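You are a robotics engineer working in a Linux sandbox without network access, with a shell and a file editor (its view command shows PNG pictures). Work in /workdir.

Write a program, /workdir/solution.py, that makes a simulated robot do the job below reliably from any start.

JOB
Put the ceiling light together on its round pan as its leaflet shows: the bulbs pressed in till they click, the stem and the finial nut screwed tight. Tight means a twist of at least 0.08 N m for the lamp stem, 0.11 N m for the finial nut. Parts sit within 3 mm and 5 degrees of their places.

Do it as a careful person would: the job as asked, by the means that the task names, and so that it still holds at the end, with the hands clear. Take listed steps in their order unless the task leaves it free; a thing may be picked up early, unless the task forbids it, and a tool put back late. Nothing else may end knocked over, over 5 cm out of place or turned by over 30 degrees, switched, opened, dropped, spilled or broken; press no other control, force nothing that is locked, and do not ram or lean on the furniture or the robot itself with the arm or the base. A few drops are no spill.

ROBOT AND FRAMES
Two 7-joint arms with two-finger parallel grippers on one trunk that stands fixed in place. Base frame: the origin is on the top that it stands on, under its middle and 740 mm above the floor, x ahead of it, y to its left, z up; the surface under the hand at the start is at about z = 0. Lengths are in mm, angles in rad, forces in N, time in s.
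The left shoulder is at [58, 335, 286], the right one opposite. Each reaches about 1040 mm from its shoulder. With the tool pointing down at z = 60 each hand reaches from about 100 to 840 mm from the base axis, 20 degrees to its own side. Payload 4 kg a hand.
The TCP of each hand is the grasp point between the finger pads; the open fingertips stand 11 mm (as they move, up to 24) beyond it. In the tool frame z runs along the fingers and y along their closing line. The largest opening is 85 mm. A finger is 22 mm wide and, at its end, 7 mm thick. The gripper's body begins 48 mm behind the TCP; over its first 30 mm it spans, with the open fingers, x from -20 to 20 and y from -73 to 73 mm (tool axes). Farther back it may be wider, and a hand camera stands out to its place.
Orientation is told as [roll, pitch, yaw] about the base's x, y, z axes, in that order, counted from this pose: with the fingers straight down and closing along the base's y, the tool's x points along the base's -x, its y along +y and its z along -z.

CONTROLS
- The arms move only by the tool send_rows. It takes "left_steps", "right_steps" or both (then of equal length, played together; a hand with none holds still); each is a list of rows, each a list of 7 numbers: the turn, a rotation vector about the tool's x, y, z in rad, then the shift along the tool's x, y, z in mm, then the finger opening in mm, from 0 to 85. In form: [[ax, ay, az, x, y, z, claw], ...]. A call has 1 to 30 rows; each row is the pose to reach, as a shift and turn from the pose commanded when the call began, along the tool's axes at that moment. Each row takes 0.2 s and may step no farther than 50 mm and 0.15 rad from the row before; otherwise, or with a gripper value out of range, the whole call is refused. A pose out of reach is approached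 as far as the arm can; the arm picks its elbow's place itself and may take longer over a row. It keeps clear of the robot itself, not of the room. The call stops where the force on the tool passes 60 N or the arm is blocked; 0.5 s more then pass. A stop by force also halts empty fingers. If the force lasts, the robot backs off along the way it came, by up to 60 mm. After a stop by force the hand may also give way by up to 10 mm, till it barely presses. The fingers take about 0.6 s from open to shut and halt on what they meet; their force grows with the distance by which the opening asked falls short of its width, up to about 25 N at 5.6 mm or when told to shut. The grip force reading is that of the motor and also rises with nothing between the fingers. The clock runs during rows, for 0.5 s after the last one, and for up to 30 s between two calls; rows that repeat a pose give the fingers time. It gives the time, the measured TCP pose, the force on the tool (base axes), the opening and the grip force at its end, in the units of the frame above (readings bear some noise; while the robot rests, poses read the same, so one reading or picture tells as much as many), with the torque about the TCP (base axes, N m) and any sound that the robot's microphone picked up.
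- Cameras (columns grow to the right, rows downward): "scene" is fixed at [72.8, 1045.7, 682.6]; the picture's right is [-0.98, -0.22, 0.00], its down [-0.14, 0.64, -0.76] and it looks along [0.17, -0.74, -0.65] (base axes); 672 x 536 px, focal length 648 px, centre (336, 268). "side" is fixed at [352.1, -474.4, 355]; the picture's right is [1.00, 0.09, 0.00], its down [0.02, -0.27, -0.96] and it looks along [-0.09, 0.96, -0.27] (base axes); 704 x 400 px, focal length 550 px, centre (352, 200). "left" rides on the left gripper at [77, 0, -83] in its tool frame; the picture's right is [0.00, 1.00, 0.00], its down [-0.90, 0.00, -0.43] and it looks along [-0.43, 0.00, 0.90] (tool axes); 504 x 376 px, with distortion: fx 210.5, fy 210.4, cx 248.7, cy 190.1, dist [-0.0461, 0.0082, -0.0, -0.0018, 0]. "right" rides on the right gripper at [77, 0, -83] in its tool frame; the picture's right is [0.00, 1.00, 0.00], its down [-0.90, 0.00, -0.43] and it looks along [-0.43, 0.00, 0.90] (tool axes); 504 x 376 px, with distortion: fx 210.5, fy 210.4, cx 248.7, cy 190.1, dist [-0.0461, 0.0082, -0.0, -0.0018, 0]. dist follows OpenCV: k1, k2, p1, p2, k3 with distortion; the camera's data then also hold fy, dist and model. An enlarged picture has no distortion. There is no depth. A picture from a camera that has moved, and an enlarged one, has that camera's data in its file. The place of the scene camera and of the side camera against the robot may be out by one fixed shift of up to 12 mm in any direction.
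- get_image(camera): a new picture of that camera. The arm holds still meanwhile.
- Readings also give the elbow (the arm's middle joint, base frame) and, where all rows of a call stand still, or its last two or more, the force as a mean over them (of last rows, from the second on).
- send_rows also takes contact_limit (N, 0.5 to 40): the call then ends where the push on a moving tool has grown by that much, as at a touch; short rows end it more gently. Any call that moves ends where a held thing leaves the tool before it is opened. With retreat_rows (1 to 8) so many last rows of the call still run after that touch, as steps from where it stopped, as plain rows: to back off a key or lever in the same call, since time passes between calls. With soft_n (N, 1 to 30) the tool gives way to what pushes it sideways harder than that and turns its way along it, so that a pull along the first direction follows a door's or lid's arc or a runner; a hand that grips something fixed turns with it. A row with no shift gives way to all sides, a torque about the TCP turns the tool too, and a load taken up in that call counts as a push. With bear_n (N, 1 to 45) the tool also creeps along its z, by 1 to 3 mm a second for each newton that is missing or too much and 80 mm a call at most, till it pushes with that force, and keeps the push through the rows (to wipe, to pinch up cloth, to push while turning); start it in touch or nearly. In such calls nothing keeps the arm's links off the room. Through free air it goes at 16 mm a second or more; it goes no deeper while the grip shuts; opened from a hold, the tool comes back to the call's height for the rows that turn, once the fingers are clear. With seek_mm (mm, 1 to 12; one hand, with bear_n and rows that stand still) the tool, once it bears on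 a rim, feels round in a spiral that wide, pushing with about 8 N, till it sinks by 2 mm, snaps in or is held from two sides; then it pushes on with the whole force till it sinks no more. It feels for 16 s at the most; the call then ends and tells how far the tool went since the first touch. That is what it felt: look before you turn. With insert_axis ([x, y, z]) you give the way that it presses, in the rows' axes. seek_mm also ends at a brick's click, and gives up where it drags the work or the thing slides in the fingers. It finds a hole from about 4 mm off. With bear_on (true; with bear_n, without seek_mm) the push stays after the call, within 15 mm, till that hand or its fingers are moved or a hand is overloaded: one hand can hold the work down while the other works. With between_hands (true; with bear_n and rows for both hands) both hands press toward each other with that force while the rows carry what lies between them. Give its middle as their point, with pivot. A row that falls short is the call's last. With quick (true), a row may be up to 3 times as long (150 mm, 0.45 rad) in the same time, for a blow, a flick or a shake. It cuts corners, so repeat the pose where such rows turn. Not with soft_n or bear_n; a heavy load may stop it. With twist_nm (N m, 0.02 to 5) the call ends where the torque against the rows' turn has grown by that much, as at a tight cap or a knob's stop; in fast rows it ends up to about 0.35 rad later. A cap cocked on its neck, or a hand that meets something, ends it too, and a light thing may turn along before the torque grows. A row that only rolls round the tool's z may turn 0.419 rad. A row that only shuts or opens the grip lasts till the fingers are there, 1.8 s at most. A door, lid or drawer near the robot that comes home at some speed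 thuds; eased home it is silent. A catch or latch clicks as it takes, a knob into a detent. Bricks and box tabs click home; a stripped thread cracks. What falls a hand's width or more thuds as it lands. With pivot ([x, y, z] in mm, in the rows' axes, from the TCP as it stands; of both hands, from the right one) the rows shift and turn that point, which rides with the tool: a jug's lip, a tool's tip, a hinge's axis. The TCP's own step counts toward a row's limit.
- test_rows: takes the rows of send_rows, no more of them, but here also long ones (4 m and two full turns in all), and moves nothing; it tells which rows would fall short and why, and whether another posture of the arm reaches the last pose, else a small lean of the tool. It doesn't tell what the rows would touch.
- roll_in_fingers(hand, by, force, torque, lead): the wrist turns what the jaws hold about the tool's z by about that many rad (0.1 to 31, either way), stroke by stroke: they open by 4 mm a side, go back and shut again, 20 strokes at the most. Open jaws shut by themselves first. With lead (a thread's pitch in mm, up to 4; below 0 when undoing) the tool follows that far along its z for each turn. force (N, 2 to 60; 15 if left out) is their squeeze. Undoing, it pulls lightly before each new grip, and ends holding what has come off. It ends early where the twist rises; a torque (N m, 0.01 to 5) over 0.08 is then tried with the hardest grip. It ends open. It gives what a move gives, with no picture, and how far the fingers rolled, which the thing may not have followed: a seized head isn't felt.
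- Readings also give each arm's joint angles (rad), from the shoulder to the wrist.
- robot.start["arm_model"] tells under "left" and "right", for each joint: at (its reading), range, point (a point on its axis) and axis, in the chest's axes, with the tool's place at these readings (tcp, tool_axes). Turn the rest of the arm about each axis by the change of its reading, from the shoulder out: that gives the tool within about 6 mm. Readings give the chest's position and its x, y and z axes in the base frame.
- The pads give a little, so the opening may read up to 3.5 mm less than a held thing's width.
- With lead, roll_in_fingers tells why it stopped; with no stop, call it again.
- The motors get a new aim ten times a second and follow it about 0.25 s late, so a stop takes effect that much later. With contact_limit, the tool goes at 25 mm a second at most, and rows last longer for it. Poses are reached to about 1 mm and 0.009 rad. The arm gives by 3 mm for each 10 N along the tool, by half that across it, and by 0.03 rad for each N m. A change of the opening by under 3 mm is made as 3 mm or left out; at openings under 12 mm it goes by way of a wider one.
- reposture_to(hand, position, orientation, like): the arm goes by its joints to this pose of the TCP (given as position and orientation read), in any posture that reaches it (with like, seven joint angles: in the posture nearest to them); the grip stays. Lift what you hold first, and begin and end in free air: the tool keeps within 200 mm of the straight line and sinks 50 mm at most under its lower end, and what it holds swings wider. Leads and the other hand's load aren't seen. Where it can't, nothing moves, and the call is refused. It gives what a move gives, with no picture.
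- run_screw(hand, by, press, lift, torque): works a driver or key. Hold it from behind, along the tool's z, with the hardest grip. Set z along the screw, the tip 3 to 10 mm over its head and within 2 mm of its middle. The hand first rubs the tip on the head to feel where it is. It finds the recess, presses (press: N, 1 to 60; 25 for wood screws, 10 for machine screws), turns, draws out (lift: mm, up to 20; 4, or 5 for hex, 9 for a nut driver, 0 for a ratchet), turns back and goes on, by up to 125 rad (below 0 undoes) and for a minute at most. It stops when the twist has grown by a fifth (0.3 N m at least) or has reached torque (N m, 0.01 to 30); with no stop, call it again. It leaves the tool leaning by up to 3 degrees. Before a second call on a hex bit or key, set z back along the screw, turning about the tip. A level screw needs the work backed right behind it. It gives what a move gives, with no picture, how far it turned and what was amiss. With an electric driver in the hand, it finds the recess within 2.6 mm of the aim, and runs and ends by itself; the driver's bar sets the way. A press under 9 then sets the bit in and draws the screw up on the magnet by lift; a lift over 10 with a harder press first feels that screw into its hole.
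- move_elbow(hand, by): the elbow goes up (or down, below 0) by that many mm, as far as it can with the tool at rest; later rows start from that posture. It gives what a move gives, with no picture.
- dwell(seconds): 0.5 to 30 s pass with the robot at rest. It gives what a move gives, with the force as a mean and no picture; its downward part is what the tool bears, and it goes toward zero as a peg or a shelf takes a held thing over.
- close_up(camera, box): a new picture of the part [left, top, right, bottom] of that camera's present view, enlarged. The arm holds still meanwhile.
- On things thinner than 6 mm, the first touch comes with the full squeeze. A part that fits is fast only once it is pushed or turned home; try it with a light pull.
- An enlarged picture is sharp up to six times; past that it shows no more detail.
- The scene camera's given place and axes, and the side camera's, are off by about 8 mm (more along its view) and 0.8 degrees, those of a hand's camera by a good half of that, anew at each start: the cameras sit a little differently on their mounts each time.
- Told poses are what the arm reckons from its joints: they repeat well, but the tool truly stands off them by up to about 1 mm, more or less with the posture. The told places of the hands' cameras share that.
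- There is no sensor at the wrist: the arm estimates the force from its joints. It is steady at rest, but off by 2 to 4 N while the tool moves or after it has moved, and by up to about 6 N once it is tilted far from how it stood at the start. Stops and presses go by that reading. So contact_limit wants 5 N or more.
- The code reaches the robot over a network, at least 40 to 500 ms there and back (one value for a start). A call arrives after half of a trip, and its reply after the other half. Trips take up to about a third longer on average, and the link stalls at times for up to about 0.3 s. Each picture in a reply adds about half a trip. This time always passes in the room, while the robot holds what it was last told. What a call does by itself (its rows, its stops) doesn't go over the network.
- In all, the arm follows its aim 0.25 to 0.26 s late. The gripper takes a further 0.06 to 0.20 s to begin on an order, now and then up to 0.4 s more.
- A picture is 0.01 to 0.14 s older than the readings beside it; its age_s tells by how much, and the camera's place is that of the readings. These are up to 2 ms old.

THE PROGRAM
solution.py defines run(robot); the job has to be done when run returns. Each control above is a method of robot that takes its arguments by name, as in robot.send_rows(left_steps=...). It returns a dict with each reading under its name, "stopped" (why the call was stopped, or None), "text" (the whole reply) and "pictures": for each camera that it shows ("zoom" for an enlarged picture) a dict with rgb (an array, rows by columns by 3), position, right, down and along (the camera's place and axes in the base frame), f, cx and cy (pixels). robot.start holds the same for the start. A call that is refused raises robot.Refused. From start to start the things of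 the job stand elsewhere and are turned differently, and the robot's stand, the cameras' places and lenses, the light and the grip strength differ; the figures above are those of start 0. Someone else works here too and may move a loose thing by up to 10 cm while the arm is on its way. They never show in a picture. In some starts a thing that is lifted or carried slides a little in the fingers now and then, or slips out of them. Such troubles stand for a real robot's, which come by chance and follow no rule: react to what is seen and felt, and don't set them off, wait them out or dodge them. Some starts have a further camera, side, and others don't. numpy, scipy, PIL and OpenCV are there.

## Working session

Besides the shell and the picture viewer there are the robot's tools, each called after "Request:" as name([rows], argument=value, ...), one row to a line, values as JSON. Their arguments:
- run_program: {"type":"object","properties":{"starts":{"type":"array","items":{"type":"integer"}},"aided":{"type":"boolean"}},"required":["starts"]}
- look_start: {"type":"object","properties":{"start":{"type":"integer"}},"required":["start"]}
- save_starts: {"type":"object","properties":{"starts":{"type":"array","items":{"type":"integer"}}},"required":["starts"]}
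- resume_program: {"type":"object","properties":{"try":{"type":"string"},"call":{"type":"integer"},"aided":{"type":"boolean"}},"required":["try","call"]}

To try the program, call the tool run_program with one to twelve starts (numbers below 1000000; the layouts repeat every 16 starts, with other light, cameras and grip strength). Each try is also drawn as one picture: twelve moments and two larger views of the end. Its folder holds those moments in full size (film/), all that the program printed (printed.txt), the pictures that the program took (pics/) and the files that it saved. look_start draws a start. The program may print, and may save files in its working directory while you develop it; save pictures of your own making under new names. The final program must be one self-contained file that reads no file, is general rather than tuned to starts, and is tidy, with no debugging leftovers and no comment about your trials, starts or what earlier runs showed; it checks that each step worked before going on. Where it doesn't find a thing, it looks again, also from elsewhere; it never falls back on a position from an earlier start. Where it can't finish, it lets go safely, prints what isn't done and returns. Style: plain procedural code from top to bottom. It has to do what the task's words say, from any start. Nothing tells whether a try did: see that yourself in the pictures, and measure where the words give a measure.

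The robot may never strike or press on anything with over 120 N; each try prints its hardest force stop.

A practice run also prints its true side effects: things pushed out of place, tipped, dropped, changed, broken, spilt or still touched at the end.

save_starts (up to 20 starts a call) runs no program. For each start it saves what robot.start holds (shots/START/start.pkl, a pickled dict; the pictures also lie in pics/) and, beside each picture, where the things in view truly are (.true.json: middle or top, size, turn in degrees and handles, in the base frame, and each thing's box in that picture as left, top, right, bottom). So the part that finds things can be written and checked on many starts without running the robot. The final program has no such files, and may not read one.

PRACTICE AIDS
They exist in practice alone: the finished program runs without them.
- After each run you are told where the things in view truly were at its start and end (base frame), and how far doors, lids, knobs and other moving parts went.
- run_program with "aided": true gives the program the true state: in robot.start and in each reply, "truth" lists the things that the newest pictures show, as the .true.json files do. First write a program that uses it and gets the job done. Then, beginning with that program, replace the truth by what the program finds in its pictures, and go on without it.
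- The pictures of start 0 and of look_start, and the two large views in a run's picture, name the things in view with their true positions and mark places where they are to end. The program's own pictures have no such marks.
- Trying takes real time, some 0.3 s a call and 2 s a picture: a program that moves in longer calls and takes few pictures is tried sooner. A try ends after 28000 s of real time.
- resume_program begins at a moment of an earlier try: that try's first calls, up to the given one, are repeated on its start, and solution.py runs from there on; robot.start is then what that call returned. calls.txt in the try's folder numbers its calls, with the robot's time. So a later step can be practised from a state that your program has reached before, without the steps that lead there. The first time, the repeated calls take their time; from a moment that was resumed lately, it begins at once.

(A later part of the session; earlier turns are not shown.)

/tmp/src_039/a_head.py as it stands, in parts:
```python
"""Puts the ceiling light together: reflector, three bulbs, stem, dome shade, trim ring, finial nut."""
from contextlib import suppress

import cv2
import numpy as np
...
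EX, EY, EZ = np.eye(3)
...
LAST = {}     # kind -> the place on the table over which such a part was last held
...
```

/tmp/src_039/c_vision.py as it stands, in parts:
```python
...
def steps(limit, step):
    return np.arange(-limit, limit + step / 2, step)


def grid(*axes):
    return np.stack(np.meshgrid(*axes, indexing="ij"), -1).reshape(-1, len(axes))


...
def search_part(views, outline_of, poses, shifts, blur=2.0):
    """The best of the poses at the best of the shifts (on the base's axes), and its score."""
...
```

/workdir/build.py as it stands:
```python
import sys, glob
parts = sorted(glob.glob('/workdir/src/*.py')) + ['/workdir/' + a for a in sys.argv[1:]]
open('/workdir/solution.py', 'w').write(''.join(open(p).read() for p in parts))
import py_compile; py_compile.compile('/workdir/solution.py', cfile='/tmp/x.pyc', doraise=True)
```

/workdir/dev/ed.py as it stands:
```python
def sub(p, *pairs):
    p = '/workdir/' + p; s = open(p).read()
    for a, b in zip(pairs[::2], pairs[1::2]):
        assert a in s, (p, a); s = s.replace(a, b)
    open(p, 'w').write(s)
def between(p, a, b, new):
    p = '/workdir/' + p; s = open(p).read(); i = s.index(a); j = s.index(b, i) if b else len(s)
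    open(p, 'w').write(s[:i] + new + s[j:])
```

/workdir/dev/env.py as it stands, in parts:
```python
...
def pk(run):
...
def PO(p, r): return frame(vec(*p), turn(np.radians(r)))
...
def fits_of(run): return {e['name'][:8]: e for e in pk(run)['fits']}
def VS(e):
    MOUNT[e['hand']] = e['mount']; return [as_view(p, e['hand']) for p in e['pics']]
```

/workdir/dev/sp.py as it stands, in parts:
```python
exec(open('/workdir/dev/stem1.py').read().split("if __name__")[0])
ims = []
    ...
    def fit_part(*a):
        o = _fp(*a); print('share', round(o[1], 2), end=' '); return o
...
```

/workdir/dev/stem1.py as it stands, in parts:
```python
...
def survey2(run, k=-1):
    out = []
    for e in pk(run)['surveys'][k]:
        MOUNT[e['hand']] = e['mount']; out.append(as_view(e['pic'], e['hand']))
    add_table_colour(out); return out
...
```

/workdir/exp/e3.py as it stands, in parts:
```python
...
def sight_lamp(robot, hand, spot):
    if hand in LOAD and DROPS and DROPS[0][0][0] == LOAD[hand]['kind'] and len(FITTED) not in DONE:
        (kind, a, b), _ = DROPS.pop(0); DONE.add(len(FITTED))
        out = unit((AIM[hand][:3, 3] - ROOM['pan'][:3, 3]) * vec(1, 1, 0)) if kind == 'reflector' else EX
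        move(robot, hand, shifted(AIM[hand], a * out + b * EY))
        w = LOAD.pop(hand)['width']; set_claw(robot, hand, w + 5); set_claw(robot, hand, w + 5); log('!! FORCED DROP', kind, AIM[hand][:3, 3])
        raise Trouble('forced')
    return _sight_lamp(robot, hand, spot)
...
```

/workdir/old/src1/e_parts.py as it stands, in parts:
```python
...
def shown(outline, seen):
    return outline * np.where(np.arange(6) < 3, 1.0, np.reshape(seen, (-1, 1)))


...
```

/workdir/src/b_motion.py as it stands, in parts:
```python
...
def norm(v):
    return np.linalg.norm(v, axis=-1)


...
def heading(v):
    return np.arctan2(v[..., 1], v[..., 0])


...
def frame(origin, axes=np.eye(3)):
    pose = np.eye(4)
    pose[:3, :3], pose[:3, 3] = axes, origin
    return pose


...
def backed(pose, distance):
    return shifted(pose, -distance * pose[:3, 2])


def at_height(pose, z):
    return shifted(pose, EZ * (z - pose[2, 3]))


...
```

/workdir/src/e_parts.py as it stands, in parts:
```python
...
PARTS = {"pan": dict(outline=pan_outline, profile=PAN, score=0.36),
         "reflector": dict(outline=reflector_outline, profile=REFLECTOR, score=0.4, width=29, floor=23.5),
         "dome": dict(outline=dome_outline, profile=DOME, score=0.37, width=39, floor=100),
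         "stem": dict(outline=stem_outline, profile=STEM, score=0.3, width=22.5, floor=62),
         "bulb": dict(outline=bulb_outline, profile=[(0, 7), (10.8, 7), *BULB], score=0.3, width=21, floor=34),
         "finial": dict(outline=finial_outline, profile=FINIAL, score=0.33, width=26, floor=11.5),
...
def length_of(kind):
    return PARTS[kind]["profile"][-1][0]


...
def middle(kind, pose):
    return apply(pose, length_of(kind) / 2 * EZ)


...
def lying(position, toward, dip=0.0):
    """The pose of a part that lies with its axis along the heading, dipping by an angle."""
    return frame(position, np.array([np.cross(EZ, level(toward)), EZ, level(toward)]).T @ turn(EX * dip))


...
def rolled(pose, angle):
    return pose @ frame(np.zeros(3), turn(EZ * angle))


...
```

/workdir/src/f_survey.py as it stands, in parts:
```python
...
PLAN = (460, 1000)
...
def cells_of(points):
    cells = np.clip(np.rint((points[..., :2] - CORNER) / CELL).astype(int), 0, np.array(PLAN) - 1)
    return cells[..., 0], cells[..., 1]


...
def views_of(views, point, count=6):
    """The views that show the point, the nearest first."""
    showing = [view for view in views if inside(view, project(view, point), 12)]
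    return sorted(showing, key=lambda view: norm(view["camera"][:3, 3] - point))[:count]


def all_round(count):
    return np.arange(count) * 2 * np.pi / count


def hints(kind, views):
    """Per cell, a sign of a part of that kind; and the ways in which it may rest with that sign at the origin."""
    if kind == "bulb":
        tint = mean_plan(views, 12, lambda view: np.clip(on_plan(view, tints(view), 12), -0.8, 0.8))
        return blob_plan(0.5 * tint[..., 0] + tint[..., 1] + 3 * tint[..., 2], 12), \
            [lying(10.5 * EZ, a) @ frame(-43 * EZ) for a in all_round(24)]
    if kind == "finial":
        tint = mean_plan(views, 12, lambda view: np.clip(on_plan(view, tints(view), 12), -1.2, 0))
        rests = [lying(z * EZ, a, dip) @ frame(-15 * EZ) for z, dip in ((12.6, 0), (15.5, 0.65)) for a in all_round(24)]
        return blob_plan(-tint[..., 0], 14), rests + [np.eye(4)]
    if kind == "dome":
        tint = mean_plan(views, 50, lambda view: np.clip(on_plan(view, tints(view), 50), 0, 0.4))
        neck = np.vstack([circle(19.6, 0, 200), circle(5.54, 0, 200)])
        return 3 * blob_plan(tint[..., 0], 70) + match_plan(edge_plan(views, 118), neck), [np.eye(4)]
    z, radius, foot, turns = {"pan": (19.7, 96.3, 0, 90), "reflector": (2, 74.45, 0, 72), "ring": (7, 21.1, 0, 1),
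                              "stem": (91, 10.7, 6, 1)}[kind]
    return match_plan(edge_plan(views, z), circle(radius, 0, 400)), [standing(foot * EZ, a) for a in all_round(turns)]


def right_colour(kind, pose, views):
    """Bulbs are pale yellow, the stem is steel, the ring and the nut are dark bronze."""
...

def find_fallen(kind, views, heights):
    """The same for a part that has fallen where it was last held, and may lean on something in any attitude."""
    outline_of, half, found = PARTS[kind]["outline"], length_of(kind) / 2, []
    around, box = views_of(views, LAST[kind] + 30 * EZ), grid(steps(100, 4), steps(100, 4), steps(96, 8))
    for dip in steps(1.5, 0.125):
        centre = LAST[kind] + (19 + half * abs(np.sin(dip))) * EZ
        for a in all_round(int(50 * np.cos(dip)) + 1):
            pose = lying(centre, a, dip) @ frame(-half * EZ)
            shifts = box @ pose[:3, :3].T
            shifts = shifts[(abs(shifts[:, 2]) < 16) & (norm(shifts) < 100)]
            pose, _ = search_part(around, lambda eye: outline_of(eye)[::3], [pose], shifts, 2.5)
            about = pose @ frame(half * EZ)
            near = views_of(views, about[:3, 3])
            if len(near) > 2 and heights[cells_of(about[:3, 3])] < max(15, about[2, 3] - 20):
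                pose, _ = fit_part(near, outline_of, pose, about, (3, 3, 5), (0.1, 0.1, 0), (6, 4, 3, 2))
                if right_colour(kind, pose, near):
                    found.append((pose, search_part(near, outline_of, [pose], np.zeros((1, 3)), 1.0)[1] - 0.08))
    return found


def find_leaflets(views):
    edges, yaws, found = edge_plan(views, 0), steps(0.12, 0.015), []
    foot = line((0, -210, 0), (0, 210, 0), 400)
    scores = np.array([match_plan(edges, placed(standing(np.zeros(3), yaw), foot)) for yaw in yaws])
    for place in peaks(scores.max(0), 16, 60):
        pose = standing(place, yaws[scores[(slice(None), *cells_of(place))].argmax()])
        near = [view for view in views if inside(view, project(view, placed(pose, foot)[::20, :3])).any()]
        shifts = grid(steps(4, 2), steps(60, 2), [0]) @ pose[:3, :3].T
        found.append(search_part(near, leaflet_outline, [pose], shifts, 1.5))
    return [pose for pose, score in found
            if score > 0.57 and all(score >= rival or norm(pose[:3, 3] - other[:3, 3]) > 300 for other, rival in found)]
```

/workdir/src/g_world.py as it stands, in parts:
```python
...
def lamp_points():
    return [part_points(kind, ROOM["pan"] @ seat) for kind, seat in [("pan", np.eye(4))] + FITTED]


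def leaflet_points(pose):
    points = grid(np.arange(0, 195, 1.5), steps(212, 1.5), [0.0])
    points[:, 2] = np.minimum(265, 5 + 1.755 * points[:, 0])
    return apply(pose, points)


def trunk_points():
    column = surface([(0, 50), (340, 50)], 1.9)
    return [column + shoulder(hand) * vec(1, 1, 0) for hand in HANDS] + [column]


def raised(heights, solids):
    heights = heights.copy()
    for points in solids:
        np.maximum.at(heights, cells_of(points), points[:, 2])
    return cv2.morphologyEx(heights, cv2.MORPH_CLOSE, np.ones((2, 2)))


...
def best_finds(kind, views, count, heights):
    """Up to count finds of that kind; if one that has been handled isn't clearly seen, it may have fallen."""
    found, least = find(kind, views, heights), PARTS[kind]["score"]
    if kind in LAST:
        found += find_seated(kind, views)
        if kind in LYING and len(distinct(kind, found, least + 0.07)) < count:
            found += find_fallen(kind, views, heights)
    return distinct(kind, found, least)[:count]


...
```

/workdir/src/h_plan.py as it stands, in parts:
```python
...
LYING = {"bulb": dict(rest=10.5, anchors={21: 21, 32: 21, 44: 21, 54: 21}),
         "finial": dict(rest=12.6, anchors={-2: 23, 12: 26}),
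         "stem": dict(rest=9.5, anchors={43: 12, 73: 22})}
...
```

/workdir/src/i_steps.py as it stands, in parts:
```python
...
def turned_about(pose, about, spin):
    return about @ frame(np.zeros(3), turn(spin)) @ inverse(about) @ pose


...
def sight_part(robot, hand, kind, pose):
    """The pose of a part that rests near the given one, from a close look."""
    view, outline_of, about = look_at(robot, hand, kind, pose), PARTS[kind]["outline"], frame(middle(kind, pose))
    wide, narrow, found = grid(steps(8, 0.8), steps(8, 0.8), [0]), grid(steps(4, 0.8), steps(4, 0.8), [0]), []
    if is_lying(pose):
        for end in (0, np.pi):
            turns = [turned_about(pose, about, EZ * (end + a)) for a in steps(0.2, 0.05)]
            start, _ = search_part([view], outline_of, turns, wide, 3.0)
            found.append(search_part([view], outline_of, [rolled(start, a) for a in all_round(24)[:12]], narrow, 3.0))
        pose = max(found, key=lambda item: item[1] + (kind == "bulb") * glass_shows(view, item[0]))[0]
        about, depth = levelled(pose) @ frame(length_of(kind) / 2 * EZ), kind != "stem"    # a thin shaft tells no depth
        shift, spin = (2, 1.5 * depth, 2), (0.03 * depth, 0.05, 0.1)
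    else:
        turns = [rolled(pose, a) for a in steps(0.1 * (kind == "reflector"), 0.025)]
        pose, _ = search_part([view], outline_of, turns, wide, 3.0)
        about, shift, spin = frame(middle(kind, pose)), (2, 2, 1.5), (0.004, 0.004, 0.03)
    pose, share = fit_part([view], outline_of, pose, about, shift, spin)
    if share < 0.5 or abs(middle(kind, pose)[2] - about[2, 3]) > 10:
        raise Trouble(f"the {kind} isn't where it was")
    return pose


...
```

View /workdir/view/m12.png

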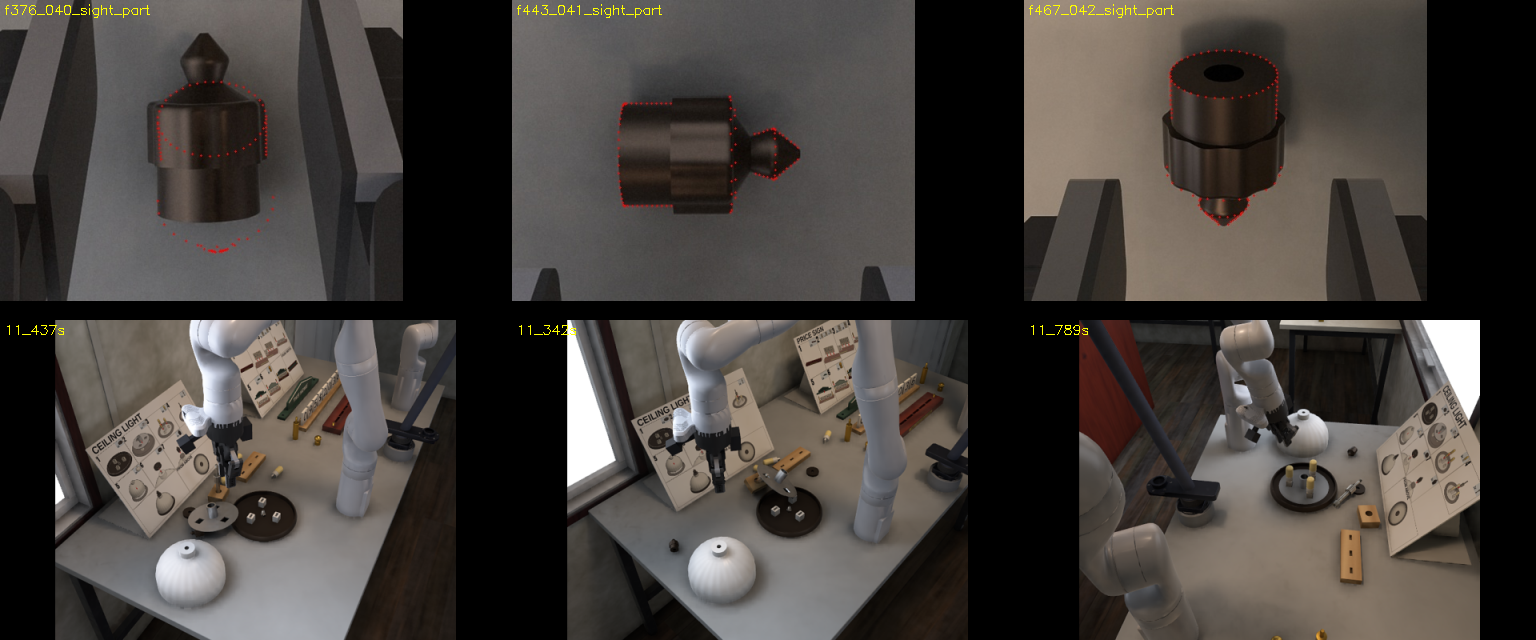

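```bash
cd /workdir && cat > /tmp/e.py <<'E'
import sys; sys.path.insert(0, '/workdir/dev')
from ed import *
between('src/f_survey.py', 'def find_fallen(', 'def find_leaflets',
'''def find_fallen(kind, views, heights):
    """The same for a part that has fallen where it was last held and may lean on something; a long one in any way."""
    outline_of, half, found = PARTS[kind]["outline"], length_of(kind) / 2, []
    around, box = views_of(views, LAST[kind] + 30 * EZ), grid(steps(160, 4), steps(160, 4), steps(160, 8))
    for dip in steps(1.5, 0.125)[:None if kind in LYING else 4]:
        centre, reach = LAST[kind] + (19 + half * abs(np.sin(dip))) * EZ, 160 if abs(dip) < 0.3 else 90
        nearby = box[norm(box) < reach]
        for a in all_round(int(50 * np.cos(dip)) + 1):
            pose = lying(centre, a, dip) @ frame(-half * EZ)
            shifts = nearby[abs(nearby @ pose[2, :3]) < 16] @ pose[:3, :3].T
            pose, _ = search_part(around, lambda eye: outline_of(eye)[::3], [pose], shifts, 2.5)
            about = pose @ frame(half * EZ)
            near = views_of(views, about[:3, 3])
            if len(near) > 2 and heights[cells_of(about[:3, 3])] < max(15, about[2, 3] - 20):
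                pose, _ = fit_part(near, outline_of, pose, about, (3, 3, 5), (0.1, 0.1, 0), (6, 4, 3, 2))
                if right_colour(kind, pose, near):
                    turns = [rolled(pose, roll) for roll in all_round(120 if kind == "reflector" else 1)]
                    pose, score = search_part(near, outline_of, turns, np.zeros((1, 3)), 1.0)
                    found.append((pose, score - 0.08))
    return found


''')
sub('src/g_world.py', 'if kind in LYING and len(distinct', 'if len(distinct')
sub('src/f_survey.py', '''        rests = [lying(z * EZ, a, dip) @ frame(-15 * EZ) for z, dip in ((12.6, 0), (15.5, 0.65)) for a in all_round(24)]''',
'''        ways = [(12.6, 0), (15.5, 0.65)] if kind in LAST else [(12.6, 0)]    # after a fall it may rest on its nose
        rests = [lying(z * EZ, a, dip) @ frame(-15 * EZ) for z, dip in ways for a in all_round(24)]''')
sub('src/i_steps.py', '''        for end in (0, np.pi):
            turns = [turned_about(pose, about, EZ * (end + a)) for a in steps(0.2, 0.05)]''',
'''        flat = lying(at_height(about, LYING[kind]["rest"])[:3, 3], heading(pose[:3, 2]))
        for rest, end in product([pose, backed(flat, length_of(kind) / 2)][:1 + (abs(pose[2, 2]) > 0.3)], (0, np.pi)):
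            turns = [turned_about(rest, about, EZ * (end + a)) for a in steps(0.2, 0.05)]''',
'''        about, shift, spin = frame(middle(kind, pose)), (2, 2, 1.5), (0.004, 0.004, 0.03)''',
'''        tilt = 0.03 if pose[2, 2] < 0.999 and kind != "stem" else 0.004
        about, shift, spin = frame(middle(kind, pose)), (2, 2, 1.5), (tilt, tilt, 0.03)''')
sub('src/a_head.py', 'from contextlib import suppress\n', 'from contextlib import suppress\nfrom itertools import product\n')
E
python3 /tmp/e.py; cat dev/stem1.py | head -40; cat dev/sp.py
```

```text
exec(open('/workdir/dev/env.py').read())
STEMS = {1: (510, 86, 52), 3: (414, 16, 32), 9: (480, 334, 88), 10: (411, 509, 21), 12: (463, -11, 75), 15: (387, 439, 69)}
def survey2(run, k=-1):
    out = []
    for e in pk(run)['surveys'][k]:
        MOUNT[e['hand']] = e['mount']; out.append(as_view(e['pic'], e['hand']))
    add_table_colour(out); return out
def crop(v, p, r=110):
    u = np.round(project(v, vec(*p))).astype(int); im = np.pad(overlay(v) if 'im' not in v else v['im'], ((r, r), (r, r), (0, 0)))
    return cv2.resize(im[u[1]:u[1] + 2 * r, u[0]:u[0] + 2 * r], None, fx=1.3, fy=1.3, interpolation=cv2.INTER_CUBIC)
if __name__ == '__main__':
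    ims = []
    for n, p in STEMS.items():
        vs = views_of(survey2(f'029_start{n}'), vec(*p), 6); ims += [crop(v, p) for v in vs] + [np.zeros((5, 5, 3), np.uint8)] * (6 - len(vs))
    sheet(ims, 6)
exec(open('/workdir/dev/stem1.py').read().split("if __name__")[0])
ims = []
for run, name, pose in (('038_start3', 'f182_001', PO([516.3, 130.1, 13.9], [45.3, -100.9, -96.6])), ('038_start3', 'f186_002', PO([516.3, 130.1, 13.9], [45.3, -100.9, -96.6])), ('038_start12', 'f187_001', PO([516.3, -18.5, 10.3], [88.1, -12.3, -12.8])), ('038_start1', 'f179_001', PO([470.9, 74.3, 37.2], [61.5, -92.0, -80.9]))):
    v = VS(fits_of(run)[name])[0]
    look_at = lambda *a: v
    _fp = globals().get('_fp', fit_part)
    def fit_part(*a):
        o = _fp(*a); print('share', round(o[1], 2), end=' '); return o
    try: out = sight_part(None, v['hand'], 'stem', pose); print(middle('stem', out) - middle('stem', pose), out[:3, 2] - pose[:3, 2])
    except Trouble as t: print(t); out = pose
    ims.append(overlay(v, seen_outline(stem_outline, out, v)))
sheet(ims, 4)
S = pk('038_start12')['states'][180]
for k, v in S.items():
    g = globals()[k]
    if isinstance(g, dict): g.clear(); g.update(v)
    else: g[:] = v
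for t in LOOSE:
    if t['kind'] == 'stem':
        o = plan(t); print(o[0], o[1], P(levelled(t['pose']) @ o[2]), o[3], None if o[4] is None else P(o[4]))
        grips, extra, widths = lying_grips('stem')
        print(cost('right', levelled(t['pose']) @ grips, widths, heights_without(t)).reshape(-1, 11).round(1))
```

```bash
cd /workdir && python3 - <<'E'
import sys; sys.path.insert(0, '/workdir/dev')
from ed import *
sub('src/i_steps.py', '''        flat = lying(at_height(about, LYING[kind]["rest"])[:3, 3], heading(pose[:3, 2]))
        for rest, end in product([pose, backed(flat, length_of(kind) / 2)][:1 + (abs(pose[2, 2]) > 0.3)], (0, np.pi)):
''', '''        rests = [pose]
        if kind == "finial" and pose[2, 2] < -0.3:    # from afar, one that lies flat can seem to rest on its nose
            flat = at_height(lying(about[:3, 3], heading(pose[:3, 2])), LYING[kind]["rest"])
            rests.append(backed(flat, length_of(kind) / 2))
        for rest, end in product(rests, (0, np.pi)):
''')
E
cat > /tmp/t1.py <<'E'
exec(open('/workdir/dev/stem1.py').read().split("if __name__")[0])
import time
def setstate(run, call):
    S = pk(run)['states']; S = S[max(k for k in S if k <= call)]
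    for k, v in S.items():
        g = globals()[k]
        if isinstance(g, dict): g.clear(); g.update(v)
        else: g[:] = v
def fallen(run, call, k, kind, truth):
    setstate(run, call); views = survey2(run, k); t = time.process_time()
    fixed = trunk_points() + [leaflet_points(pose) for pose in find_leaflets(views)]
    heights = raised(np.zeros(PLAN, np.float32), fixed + lamp_points()[1:])
    found = find_fallen(kind, views, heights); found.sort(key=lambda f: -f[1]); shown = []
    for p, s in found:
        if all(norm(middle(kind, p) - m) > 15 for m in shown) and len(shown) < 3:
            shown.append(middle(kind, p)); print(run, kind, 'truth', truth, 'found', np.round(shown[-1]), np.round(p[:3, 2], 2), round(np.degrees(heading(p[:3, 0]))), round(s, 2), flush=True)
    print('cpu', round(time.process_time() - t), 'LAST', LAST[kind], flush=True)
E
cat > /tmp/t2.py <<'E'
exec(open('/tmp/t1.py').read())
fallen('041_start103', 290, 1, 'stem', (416, 121, 16))
E
cat > /tmp/t3.py <<'E'
exec(open('/tmp/t1.py').read())
F = fits_of('041_start105'); ims = []
_fp = fit_part
def fit_part(*a):
    o = _fp(*a); print('share', round(o[1], 2), end=' '); return o
for name, pose in (('f300_038', PO([496.0, 671.5, 22.2], [39.7, -142.0, -72.5])), ('f376_040', PO([495.7, 671.4, 23.2], [39.4, -142.4, -73.0]))):
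    v = VS(F[name])[0]; look_at = lambda *a: v
    try: out = sight_part(None, v['hand'], 'finial', pose); print(middle('finial', out), out[:3, 2])
    except Trouble as t: print(t)
fit_part = _fp
print(sorted(pk('041_start100')['states']), len(pk('041_start100')['surveys']))
fallen('041_start100', 999, -1, 'reflector', (401, 576, 42))
fallen('041_start101', 999, -1, 'reflector', (344, 402, 82))
E
python3 /tmp/t2.py > /tmp/o2 2>&1 & python3 /tmp/t3.py; wait; cat /tmp/o2
```

```text
share 0.76 [488.07 679.6   12.14] [ 0.55 -0.84 -0.01]
share 0.8 [488.83 679.05  11.97] [ 0.55 -0.83  0.02]
[0, 97, 105, 171, 179, 185, 252] 3
041_start100 reflector truth (401, 576, 42) found [401. 576.  43.] [ 0.18 -0.1   0.98] -96 0.68
041_start100 reflector truth (401, 576, 42) found [400. 577.  25.] [-0.13 -0.41  0.9 ] -91 0.1
041_start100 reflector truth (401, 576, 42) found [397. 597.  48.] [0.04 0.42 0.91] -78 0.06
cpu 39 LAST [373.22 597.15   0.  ]
041_start101 reflector truth (344, 402, 82) found [265. 400.  49.] [-0.07 -0.46  0.89] 105 0.14
041_start101 reflector truth (344, 402, 82) found [271. 471.  53.] [0.05 0.41 0.91] 69 0.12
041_start101 reflector truth (344, 402, 82) found [265. 416.  47.] [-0.04 -0.12  0.99] -3 0.12
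cpu 41 LAST [341.59 417.6    0.  ]
041_start103 stem truth (416, 121, 16) found [417. 120.  16.] [0.6  0.79 0.12] 142 0.38
041_start103 stem truth (416, 121, 16) found [218. 136.  59.] [-0.32  0.01 -0.95] -90 0.28
041_start103 stem truth (416, 121, 16) found [228. 137.  90.] [-0.42  0.02 -0.91] -90 0.28
cpu 307 LAST [296.74 143.92   0.  ]
```

```bash
cd /workdir && python3 build.py && awk 'length>120 {print FILENAME":"FNR":"$0}' src/*.py; diff -r old/src_040 src
```

```text
diff -r old/src_040/a_head.py src/a_head.py
2a3
> from itertools import product
diff -r old/src_040/e_parts.py src/e_parts.py
133c133
< SCREWED = {"stem": dict(torque=0.15, turn=12, z=16), "finial": dict(torque=0.18, turn=22, z=134)}
---
> SCREWED = {"stem": dict(torque=0.15, turn=12, z=16.7), "finial": dict(torque=0.18, turn=22, z=134)}
diff -r old/src_040/f_survey.py src/f_survey.py
101c101,102
<         rests = [lying(z * EZ, a, dip) @ frame(-15 * EZ) for z, dip in ((12.6, 0), (15.5, 0.65)) for a in all_round(24)]
---
>         ways = [(12.6, 0), (15.5, 0.65)] if kind in LAST else [(12.6, 0)]    # after a fall it may rest on its nose
>         rests = [lying(z * EZ, a, dip) @ frame(-15 * EZ) for z, dip in ways for a in all_round(24)]
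122,123c123,136
< def find(kind, views, allowed):
<     """Poses where a part of that kind seems to rest, each with a score."""
---
> def find_near(kind, views, poses):
>     """The pose close to one of the given ones that suits a part of that kind best, and its score."""
>     outline_of = lamp_outline if kind == "pan" else PARTS[kind]["outline"]
>     near = views_of(views, np.mean(poses, 0)[:3, 3] + (kind in ("dome", "stem")) * 80 * EZ)
>     if not near:
>         return poses[0], 0
>     pose, _ = search_part(near, outline_of, poses, grid(steps(4, 2), steps(4, 2), [0, 4, 8]), 2.0)
>     about, spin = (frame(pose[:3, 3]), (0, 0, 0.05)) if pose[2, 2] > 0.7 else (pose @ frame(25 * EZ), (0.1, 0.1, 0))
>     pose, _ = fit_part(near, outline_of, pose, about, (3, 3, 3), spin, (4, 3, 2))
>     return pose, search_part(near, outline_of, [pose], np.zeros((1, 3)), 1.0)[1] * right_colour(kind, pose, near)
> 
> 
> def find(kind, views, heights):
>     """Poses where a part of that kind seems to rest, away from what has those heights, each with a score."""
125,137c138,148
<     outline_of, found = lamp_outline if kind == "pan" else PARTS[kind]["outline"], []
<     for place in peaks(np.where(allowed, signs, signs.min()), 3 if len(poses) > 60 else 10, 20):
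<         near = views_of(views, place + poses[0][2, 3] * EZ + (kind in ("dome", "stem")) * 80 * EZ)
<         if near:
<             pose, _ = search_part(near, outline_of, [shifted(pose, place) for pose in poses],
<                                   grid(steps(4, 2), steps(4, 2), [0, 4, 8]), 2.0)
<             upright = pose[2, 2] > 0.7
<             about = frame(pose[:3, 3]) if upright else pose @ frame(25 * EZ)
<             spin = (0, 0, 0.05) if upright else (0.1, 0.1, 0)
<             pose, _ = fit_part(near, outline_of, pose, about, (3, 3, 3), spin, (4, 3, 2))
<             if right_colour(kind, pose, near):
<                 found.append(search_part(near, outline_of, [pose], np.zeros((1, 3)), 1.0))
<     return found
---
>     signs[heights >= (4 if kind == "ring" else 15)] = signs.min()
>     places = peaks(signs, 3 if len(poses) > 60 else 10, 20)
>     return [find_near(kind, views, [shifted(pose, place) for pose in poses]) for place in places]
> 
> 
> def find_seated(kind, views):
>     """The same for a part that has dropped onto its own seat."""
>     if kind != ORDER[len(FITTED)] or norm(LAST[kind][:2] - ROOM["pan"][:2, 3]) > radius_of("pan"):
>         return []
>     poses = ROOM["pan"] @ seats(kind)[:6 if kind == "bulb" else 1]
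>     return [find_near(kind, views, [shifted(pose, -4 * EZ)]) for pose in poses]
140,141c151,152
< def find_fallen(kind, views, allowed):
<     """The same for a part that has fallen where it was last held, and may lean on something in any attitude."""
---
> def find_fallen(kind, views, heights):
>     """The same for a part that has fallen where it was last held and may lean on something; a long one in any way."""
143,145c154,157
<     around, box = views_of(views, LAST[kind] + 30 * EZ), grid(steps(100, 4), steps(100, 4), steps(96, 8))
<     for dip in steps(1.5, 0.125):
<         centre = LAST[kind] + (19 + half * abs(np.sin(dip))) * EZ
---
>     around, box = views_of(views, LAST[kind] + 30 * EZ), grid(steps(160, 4), steps(160, 4), steps(160, 8))
>     for dip in steps(1.5, 0.125)[:None if kind in LYING else 4]:
>         centre, reach = LAST[kind] + (19 + half * abs(np.sin(dip))) * EZ, 160 if abs(dip) < 0.3 else 90
>         nearby = box[norm(box) < reach]
148,149c160
<             shifts = box @ pose[:3, :3].T
<             shifts = shifts[(abs(shifts[:, 2]) < 16) & (norm(shifts) < 100)]
---
>             shifts = nearby[abs(nearby @ pose[2, :3]) < 16] @ pose[:3, :3].T
151,153c162,164
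<             near = views_of(views, middle(kind, pose))
<             if len(near) > 2 and allowed[cells_of(middle(kind, pose))]:
<                 about = pose @ frame(half * EZ)
---
>             about = pose @ frame(half * EZ)
>             near = views_of(views, about[:3, 3])
>             if len(near) > 2 and heights[cells_of(about[:3, 3])] < max(15, about[2, 3] - 20):
156c167,169
<                     found.append((pose, search_part(near, outline_of, [pose], np.zeros((1, 3)), 1.0)[1] - 0.08))
---
>                     turns = [rolled(pose, roll) for roll in all_round(120 if kind == "reflector" else 1)]
>                     pose, score = search_part(near, outline_of, turns, np.zeros((1, 3)), 1.0)
>                     found.append((pose, score - 0.08))
diff -r old/src_040/g_world.py src/g_world.py
89c89
< def best_finds(kind, views, count, allowed):
---
> def best_finds(kind, views, count, heights):
91,93c91,95
<     found, least = find(kind, views, allowed), PARTS[kind]["score"]
<     if kind in LYING and kind in LAST and len(distinct(kind, found, least + 0.07)) < count:
<         found += find_fallen(kind, views, allowed)
---
>     found, least = find(kind, views, heights), PARTS[kind]["score"]
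>     if kind in LAST:
>         found += find_seated(kind, views)
>         if len(distinct(kind, found, least + 0.07)) < count:
>             found += find_fallen(kind, views, heights)
98c100
<     poses = best_finds("pan", views, 1, np.ones(PLAN, bool))
---
>     poses = best_finds("pan", views, 1, np.zeros(PLAN))
110,111c112,113
<         allowed = raised(np.zeros(PLAN, np.float32), fixed + taken + lamp_points()[1:]) < (4 if kind == "ring" else 15)
<         LOOSE.extend({"kind": kind, "pose": pose} for pose in best_finds(kind, views, wanted.count(kind), allowed))
---
>         heights = raised(np.zeros(PLAN, np.float32), fixed + taken + lamp_points()[1:])
>         LOOSE.extend({"kind": kind, "pose": pose} for pose in best_finds(kind, views, wanted.count(kind), heights))
diff -r old/src_040/i_steps.py src/i_steps.py
81,82c81,86
<         for end in (0, np.pi):
<             turns = [turned_about(pose, about, EZ * (end + a)) for a in steps(0.2, 0.05)]
---
>         rests = [pose]
>         if kind == "finial" and pose[2, 2] < -0.3:    # from afar, one that lies flat can seem to rest on its nose
>             flat = at_height(lying(about[:3, 3], heading(pose[:3, 2])), LYING[kind]["rest"])
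>             rests.append(backed(flat, length_of(kind) / 2))
>         for rest, end in product(rests, (0, np.pi)):
>             turns = [turned_about(rest, about, EZ * (end + a)) for a in steps(0.2, 0.05)]
91c95,96
<         about, shift, spin = frame(middle(kind, pose)), (2, 2, 1.5), (0.004, 0.004, 0.03)
---
>         tilt = 0.03 if pose[2, 2] < 0.999 and kind != "stem" else 0.004
>         about, shift, spin = frame(middle(kind, pose)), (2, 2, 1.5), (tilt, tilt, 0.03)
```

```bash
cd /workdir && python3 - <<'E'
s=open('exp/e3.py').read()
R,B,S,D,G,F="reflector","bulb","stem","dome","ring","finial"
plans={(413.8, 471.0):([R,S],[(R,0,0),(S,0,0)]), (508.6, 542.9):([R,S,D],[(D,-35,0)]), (482.4, 577.5):([R,S],[(S,10,6)])}
i=s.index('PLANS = '); j=s.index('\n',i)
s=s[:i]+'PLANS = %r'%plans+s[j:]
s=s.replace("if kind == 'reflector' else EX","if kind in ('reflector', 'dome') else EX")
open('exp/e3.py','w').write(s)
E
python3 build.py exp/trace.py exp/e3.py
```

```text
(no output)
```

Request:
run_program(starts=[100,101,103,195])

```text
start 100: the program ran to its end; ended at 686 s after 325 calls; force stops 0; side effects: none; picture: runs/042_start100/film.png
truly, at the start (base frame, mm): lamp pan middle [277.0, 494.0, 15.0], turned -89.0 degrees; reflector middle [200.0, 301.0, 20.0], turned 87.0 degrees; dome shade middle [342.0, 776.0, 59.0], turned 92.0 degrees; trim ring middle [479.0, 582.0, 4.0], turned -105.0 degrees; light bulb middle [484.0, 300.0, 11.0], turned -17.0 degrees; light bulb middle [469.0, 402.0, 11.0], turned 63.0 degrees; light bulb middle [326.0, 300.0, 10.0], turned 175.0 degrees; lamp stem middle [439.0, 480.0, 68.0], turned -81.0 degrees; finial nut middle [411.0, 645.0, 13.0], turned 124.0 degrees; zero tile middle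 [359.0, -8.0, 38.0], turned -90.0 degrees; sign post middle [355.0, 80.0, 47.0], turned -90.0 degrees; nine tile middle [359.0, -60.0, 38.0], turned -90.0 degrees; five tile middle [359.0, -112.0, 38.0], turned -90.0 degrees; ball cap middle [270.0, 75.0, 18.0], turned -90.0 degrees; stem block middle [439.0, 480.0, 13.0], turned -81.0 degrees; dollar tile middle [359.0, -164.0, 38.0], turned -90.0 degrees
truly, at the end (base frame, mm): lamp pan middle [278.0, 496.0, 15.0], turned -89.0 degrees; reflector middle [279.0, 497.0, 28.0], turned -89.0 degrees; dome shade middle [342.0, 776.0, 59.0], turned 92.0 degrees; trim ring middle [479.0, 582.0, 4.0], turned -105.0 degrees; light bulb middle [484.0, 300.0, 11.0], turned -17.0 degrees; light bulb middle [469.0, 402.0, 11.0], turned 63.0 degrees; light bulb middle [326.0, 300.0, 10.0], turned 175.0 degrees; lamp stem middle [278.0, 496.0, 78.0], turned -76.0 degrees; finial nut middle [411.0, 645.0, 13.0], turned 124.0 degrees; stem block middle [438.0, 480.0, 13.0], turned -81.0 degrees; six tile middle [359.0, -372.0, 38.0], turned -90.0 degrees
Setback: forced
Setback: forced

start 101: the program ran to its end; ended at 493 s after 268 calls; force stops 0; side effects: none; picture: runs/042_start101/film.png
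truly, at the start (base frame, mm): lamp pan middle [275.0, 438.0, 15.0], turned -93.0 degrees; reflector middle [198.0, 197.0, 20.0], turned 98.0 degrees; dome shade middle [258.0, 726.0, 59.0], turned -6.0 degrees; trim ring middle [337.0, 250.0, 4.0], turned -26.0 degrees; light bulb middle [462.0, 363.0, 11.0], turned 102.0 degrees; light bulb middle [414.0, 73.0, 11.0], turned 18.0 degrees; light bulb middle [469.0, 308.0, 11.0], turned 152.0 degrees; lamp stem middle [433.0, 425.0, 68.0], turned -100.0 degrees; finial nut middle [426.0, 756.0, 13.0], turned 57.0 degrees; leaflet middle [613.0, 456.0, 133.0], turned -92.0 degrees; sign post middle [355.0, 30.0, 47.0], turned -90.0 degrees; stem block middle [433.0, 425.0, 13.0], turned -100.0 degrees; zero tile middle [359.0, -58.0, 38.0], turned -90.0 degrees; ball cap middle [270.0, 25.0, 18.0], turned -90.0 degrees; nine tile middle [359.0, -110.0, 38.0], turned -90.0 degrees; five tile middle [359.0, -162.0, 38.0], turned -90.0 degrees
truly, at the end (base frame, mm): lamp pan middle [275.0, 438.0, 15.0], turned -95.0 degrees; reflector middle [275.0, 438.0, 28.0], turned -95.0 degrees; dome shade middle [275.0, 440.0, 67.0], turned 23.0 degrees; trim ring middle [337.0, 250.0, 4.0], turned -26.0 degrees; light bulb middle [462.0, 363.0, 11.0], turned 102.0 degrees; light bulb middle [414.0, 73.0, 11.0], turned 18.0 degrees; light bulb middle [469.0, 308.0, 11.0], turned 152.0 degrees; lamp stem middle [275.0, 438.0, 78.0], turned -80.0 degrees; finial nut middle [426.0, 756.0, 13.0], turned 57.0 degrees; six tile middle [359.0, -422.0, 38.0], turned -90.0 degrees
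Setback: forced

start 103: the program ran to its end; ended at 641 s after 340 calls; force stops 0; side effects: none; picture: runs/042_start103/film.png
truly, at the start (base frame, mm): lamp pan middle [286.0, 137.0, 15.0], turned -92.0 degrees; reflector middle [267.0, -175.0, 20.0], turned -96.0 degrees; dome shade middle [263.0, 366.0, 59.0], turned -11.0 degrees; trim ring middle [446.0, 150.0, 4.0], turned 66.0 degrees; light bulb middle [521.0, -158.0, 11.0], turned 57.0 degrees; light bulb middle [357.0, -47.0, 11.0], turned -174.0 degrees; light bulb middle [101.0, 80.0, 11.0], turned 90.0 degrees; lamp stem middle [469.0, 37.0, 68.0], turned -81.0 degrees; finial nut middle [429.0, 311.0, 13.0], turned -30.0 degrees; stem block middle [469.0, 37.0, 13.0], turned -81.0 degrees; bulb block middle [420.0, -90.0, 9.0], turned -90.0 degrees; leaflet middle [611.0, 132.0, 133.0], turned -89.0 degrees; sign post middle [355.0, -320.0, 47.0], turned -90.0 degrees
truly, at the end (base frame, mm): lamp pan middle [285.0, 136.0, 15.0], turned -92.0 degrees; reflector middle [284.0, 135.0, 28.0], turned -92.0 degrees; dome shade middle [263.0, 366.0, 59.0], turned -11.0 degrees; trim ring middle [446.0, 150.0, 4.0], turned 66.0 degrees; light bulb middle [521.0, -158.0, 11.0], turned 57.0 degrees; light bulb middle [357.0, -47.0, 11.0], turned -174.0 degrees; light bulb middle [101.0, 80.0, 11.0], turned 90.0 degrees; lamp stem middle [285.0, 136.0, 78.0], turned 137.0 degrees; finial nut middle [429.0, 311.0, 13.0], turned -30.0 degrees; three tile middle [359.0, -720.0, 38.0], turned -90.0 degrees; zero tile middle [359.0, -668.0, 38.0], turned -90.0 degrees; six tile middle [359.0, -772.0, 38.0], turned -90.0 degrees; two tile middle [359.0, -616.0, 38.0],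 turned -90.0 degrees; sign plinth middle [250.0, -590.0, 19.0], turned -90.0 degrees; dollar tile middle [359.0, -564.0, 38.0], turned -90.0 degrees; tile rack middle [360.0, -590.0, 8.0], turned -90.0 degrees
Setback: the reflector didn't go down into its place
Setback: forced

start 195: the program ran to its end; ended at 1162 s after 531 calls; force stops 0; side effects: none; picture: runs/042_start195/film.png
truly, at the start (base frame, mm): lamp pan middle [305.0, 10.0, 15.0], turned -90.0 degrees; reflector middle [247.0, -223.0, 20.0], turned -16.0 degrees; dome shade middle [384.0, 291.0, 59.0], turned -177.0 degrees; trim ring middle [477.0, 119.0, 4.0], turned -113.0 degrees; light bulb middle [465.0, -106.0, 11.0], turned 38.0 degrees; light bulb middle [382.0, -358.0, 11.0], turned -110.0 degrees; light bulb middle [368.0, -152.0, 11.0], turned 169.0 degrees; lamp stem middle [473.0, 1.0, 68.0], turned -97.0 degrees; finial nut middle [395.0, 148.0, 13.0], turned 59.0 degrees; bulb block middle [420.0, -190.0, 9.0], turned -90.0 degrees; leaflet middle [616.0, 0.0, 133.0], turned -90.0 degrees; stem block middle [473.0, 1.0, 13.0], turned -97.0 degrees; sign post middle [355.0, -420.0, 47.0], turned -90.0 degrees; ball cap middle [270.0, -425.0, 18.0], turned -90.0 degrees
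truly, at the end (base frame, mm): lamp pan middle [305.0, 11.0, 15.0], turned -90.0 degrees; reflector middle [305.0, 11.0, 28.0], turned -90.0 degrees; dome shade middle [305.0, 11.0, 67.0], turned 135.0 degrees; trim ring middle [305.0, 11.0, 130.0], turned -94.0 degrees; light bulb middle [262.0, 11.0, 50.0], turned -89.0 degrees; light bulb middle [326.0, 48.0, 50.0], turned 89.0 degrees; light bulb middle [326.0, -27.0, 50.0], turned 89.0 degrees; lamp stem middle [304.0, 11.0, 79.0], turned -80.0 degrees; finial nut middle [304.0, 11.0, 153.0], turned 170.0 degrees; two tile middle [360.0, -716.0, 38.0], turned -90.0 degrees; dollar tile middle [360.0, -664.0, 38.0], turned -90.0 degrees; zero tile middle [360.0, -768.0, 38.0], turned -90.0 degrees; sign plinth middle [250.0, -690.0, 19.0], turned -90.0 degrees; five tile middle [360.0, -612.0, 38.0], turned -90.0 degrees; three tile middle [360.0, -820.0, 38.0], turned -90.0 degrees; tile rack middle [360.0, -690.0, 8.0], turned -90.0 degrees
Setback: the bulb didn't go down into its place
```

```bash
cd /workdir && python3 build.py && wc solution.py && python3 -m py_compile solution.py && grep -n -i "trace\|e3\|forced" solution.py | head; diff <(cat old/solution_040.py) solution.py | wc -l; cp solution.py old/solution_043.py; rm -rf old/src_043; cp -r src old/src_043; tail -20 solution.py
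```

```text
 1587  9977 75926 solution.py
336:def traced(view, outline):
352:    pixels, normal = traced(view, outlines)
388:    pixels, normal = traced(view, outline)
128
    if len(FITTED) < len(ORDER):
        print("Not fitted:", ", ".join(NAMES.get(kind, kind) for kind in ORDER[len(FITTED):]))


def run(robot):
    begin(robot)
    setbacks, turns, unsure = 0, 0, True
    while len(FITTED) < len(ORDER) and setbacks < 9 and turns < 24 and NOW["t"] < TIME_LIMIT:
        done, turns = len(FITTED), turns + 1
        try:
            if unsure:
                take_stock(robot, setbacks)
            unsure = False
            work(robot)
        except (*FAULTS, robot.Refused) as trouble:
            print("Setback:", trouble)
            setbacks, unsure = setbacks + 1, True
        if len(FITTED) > done:
            setbacks, turns = 0, 0
    finish(robot)
```

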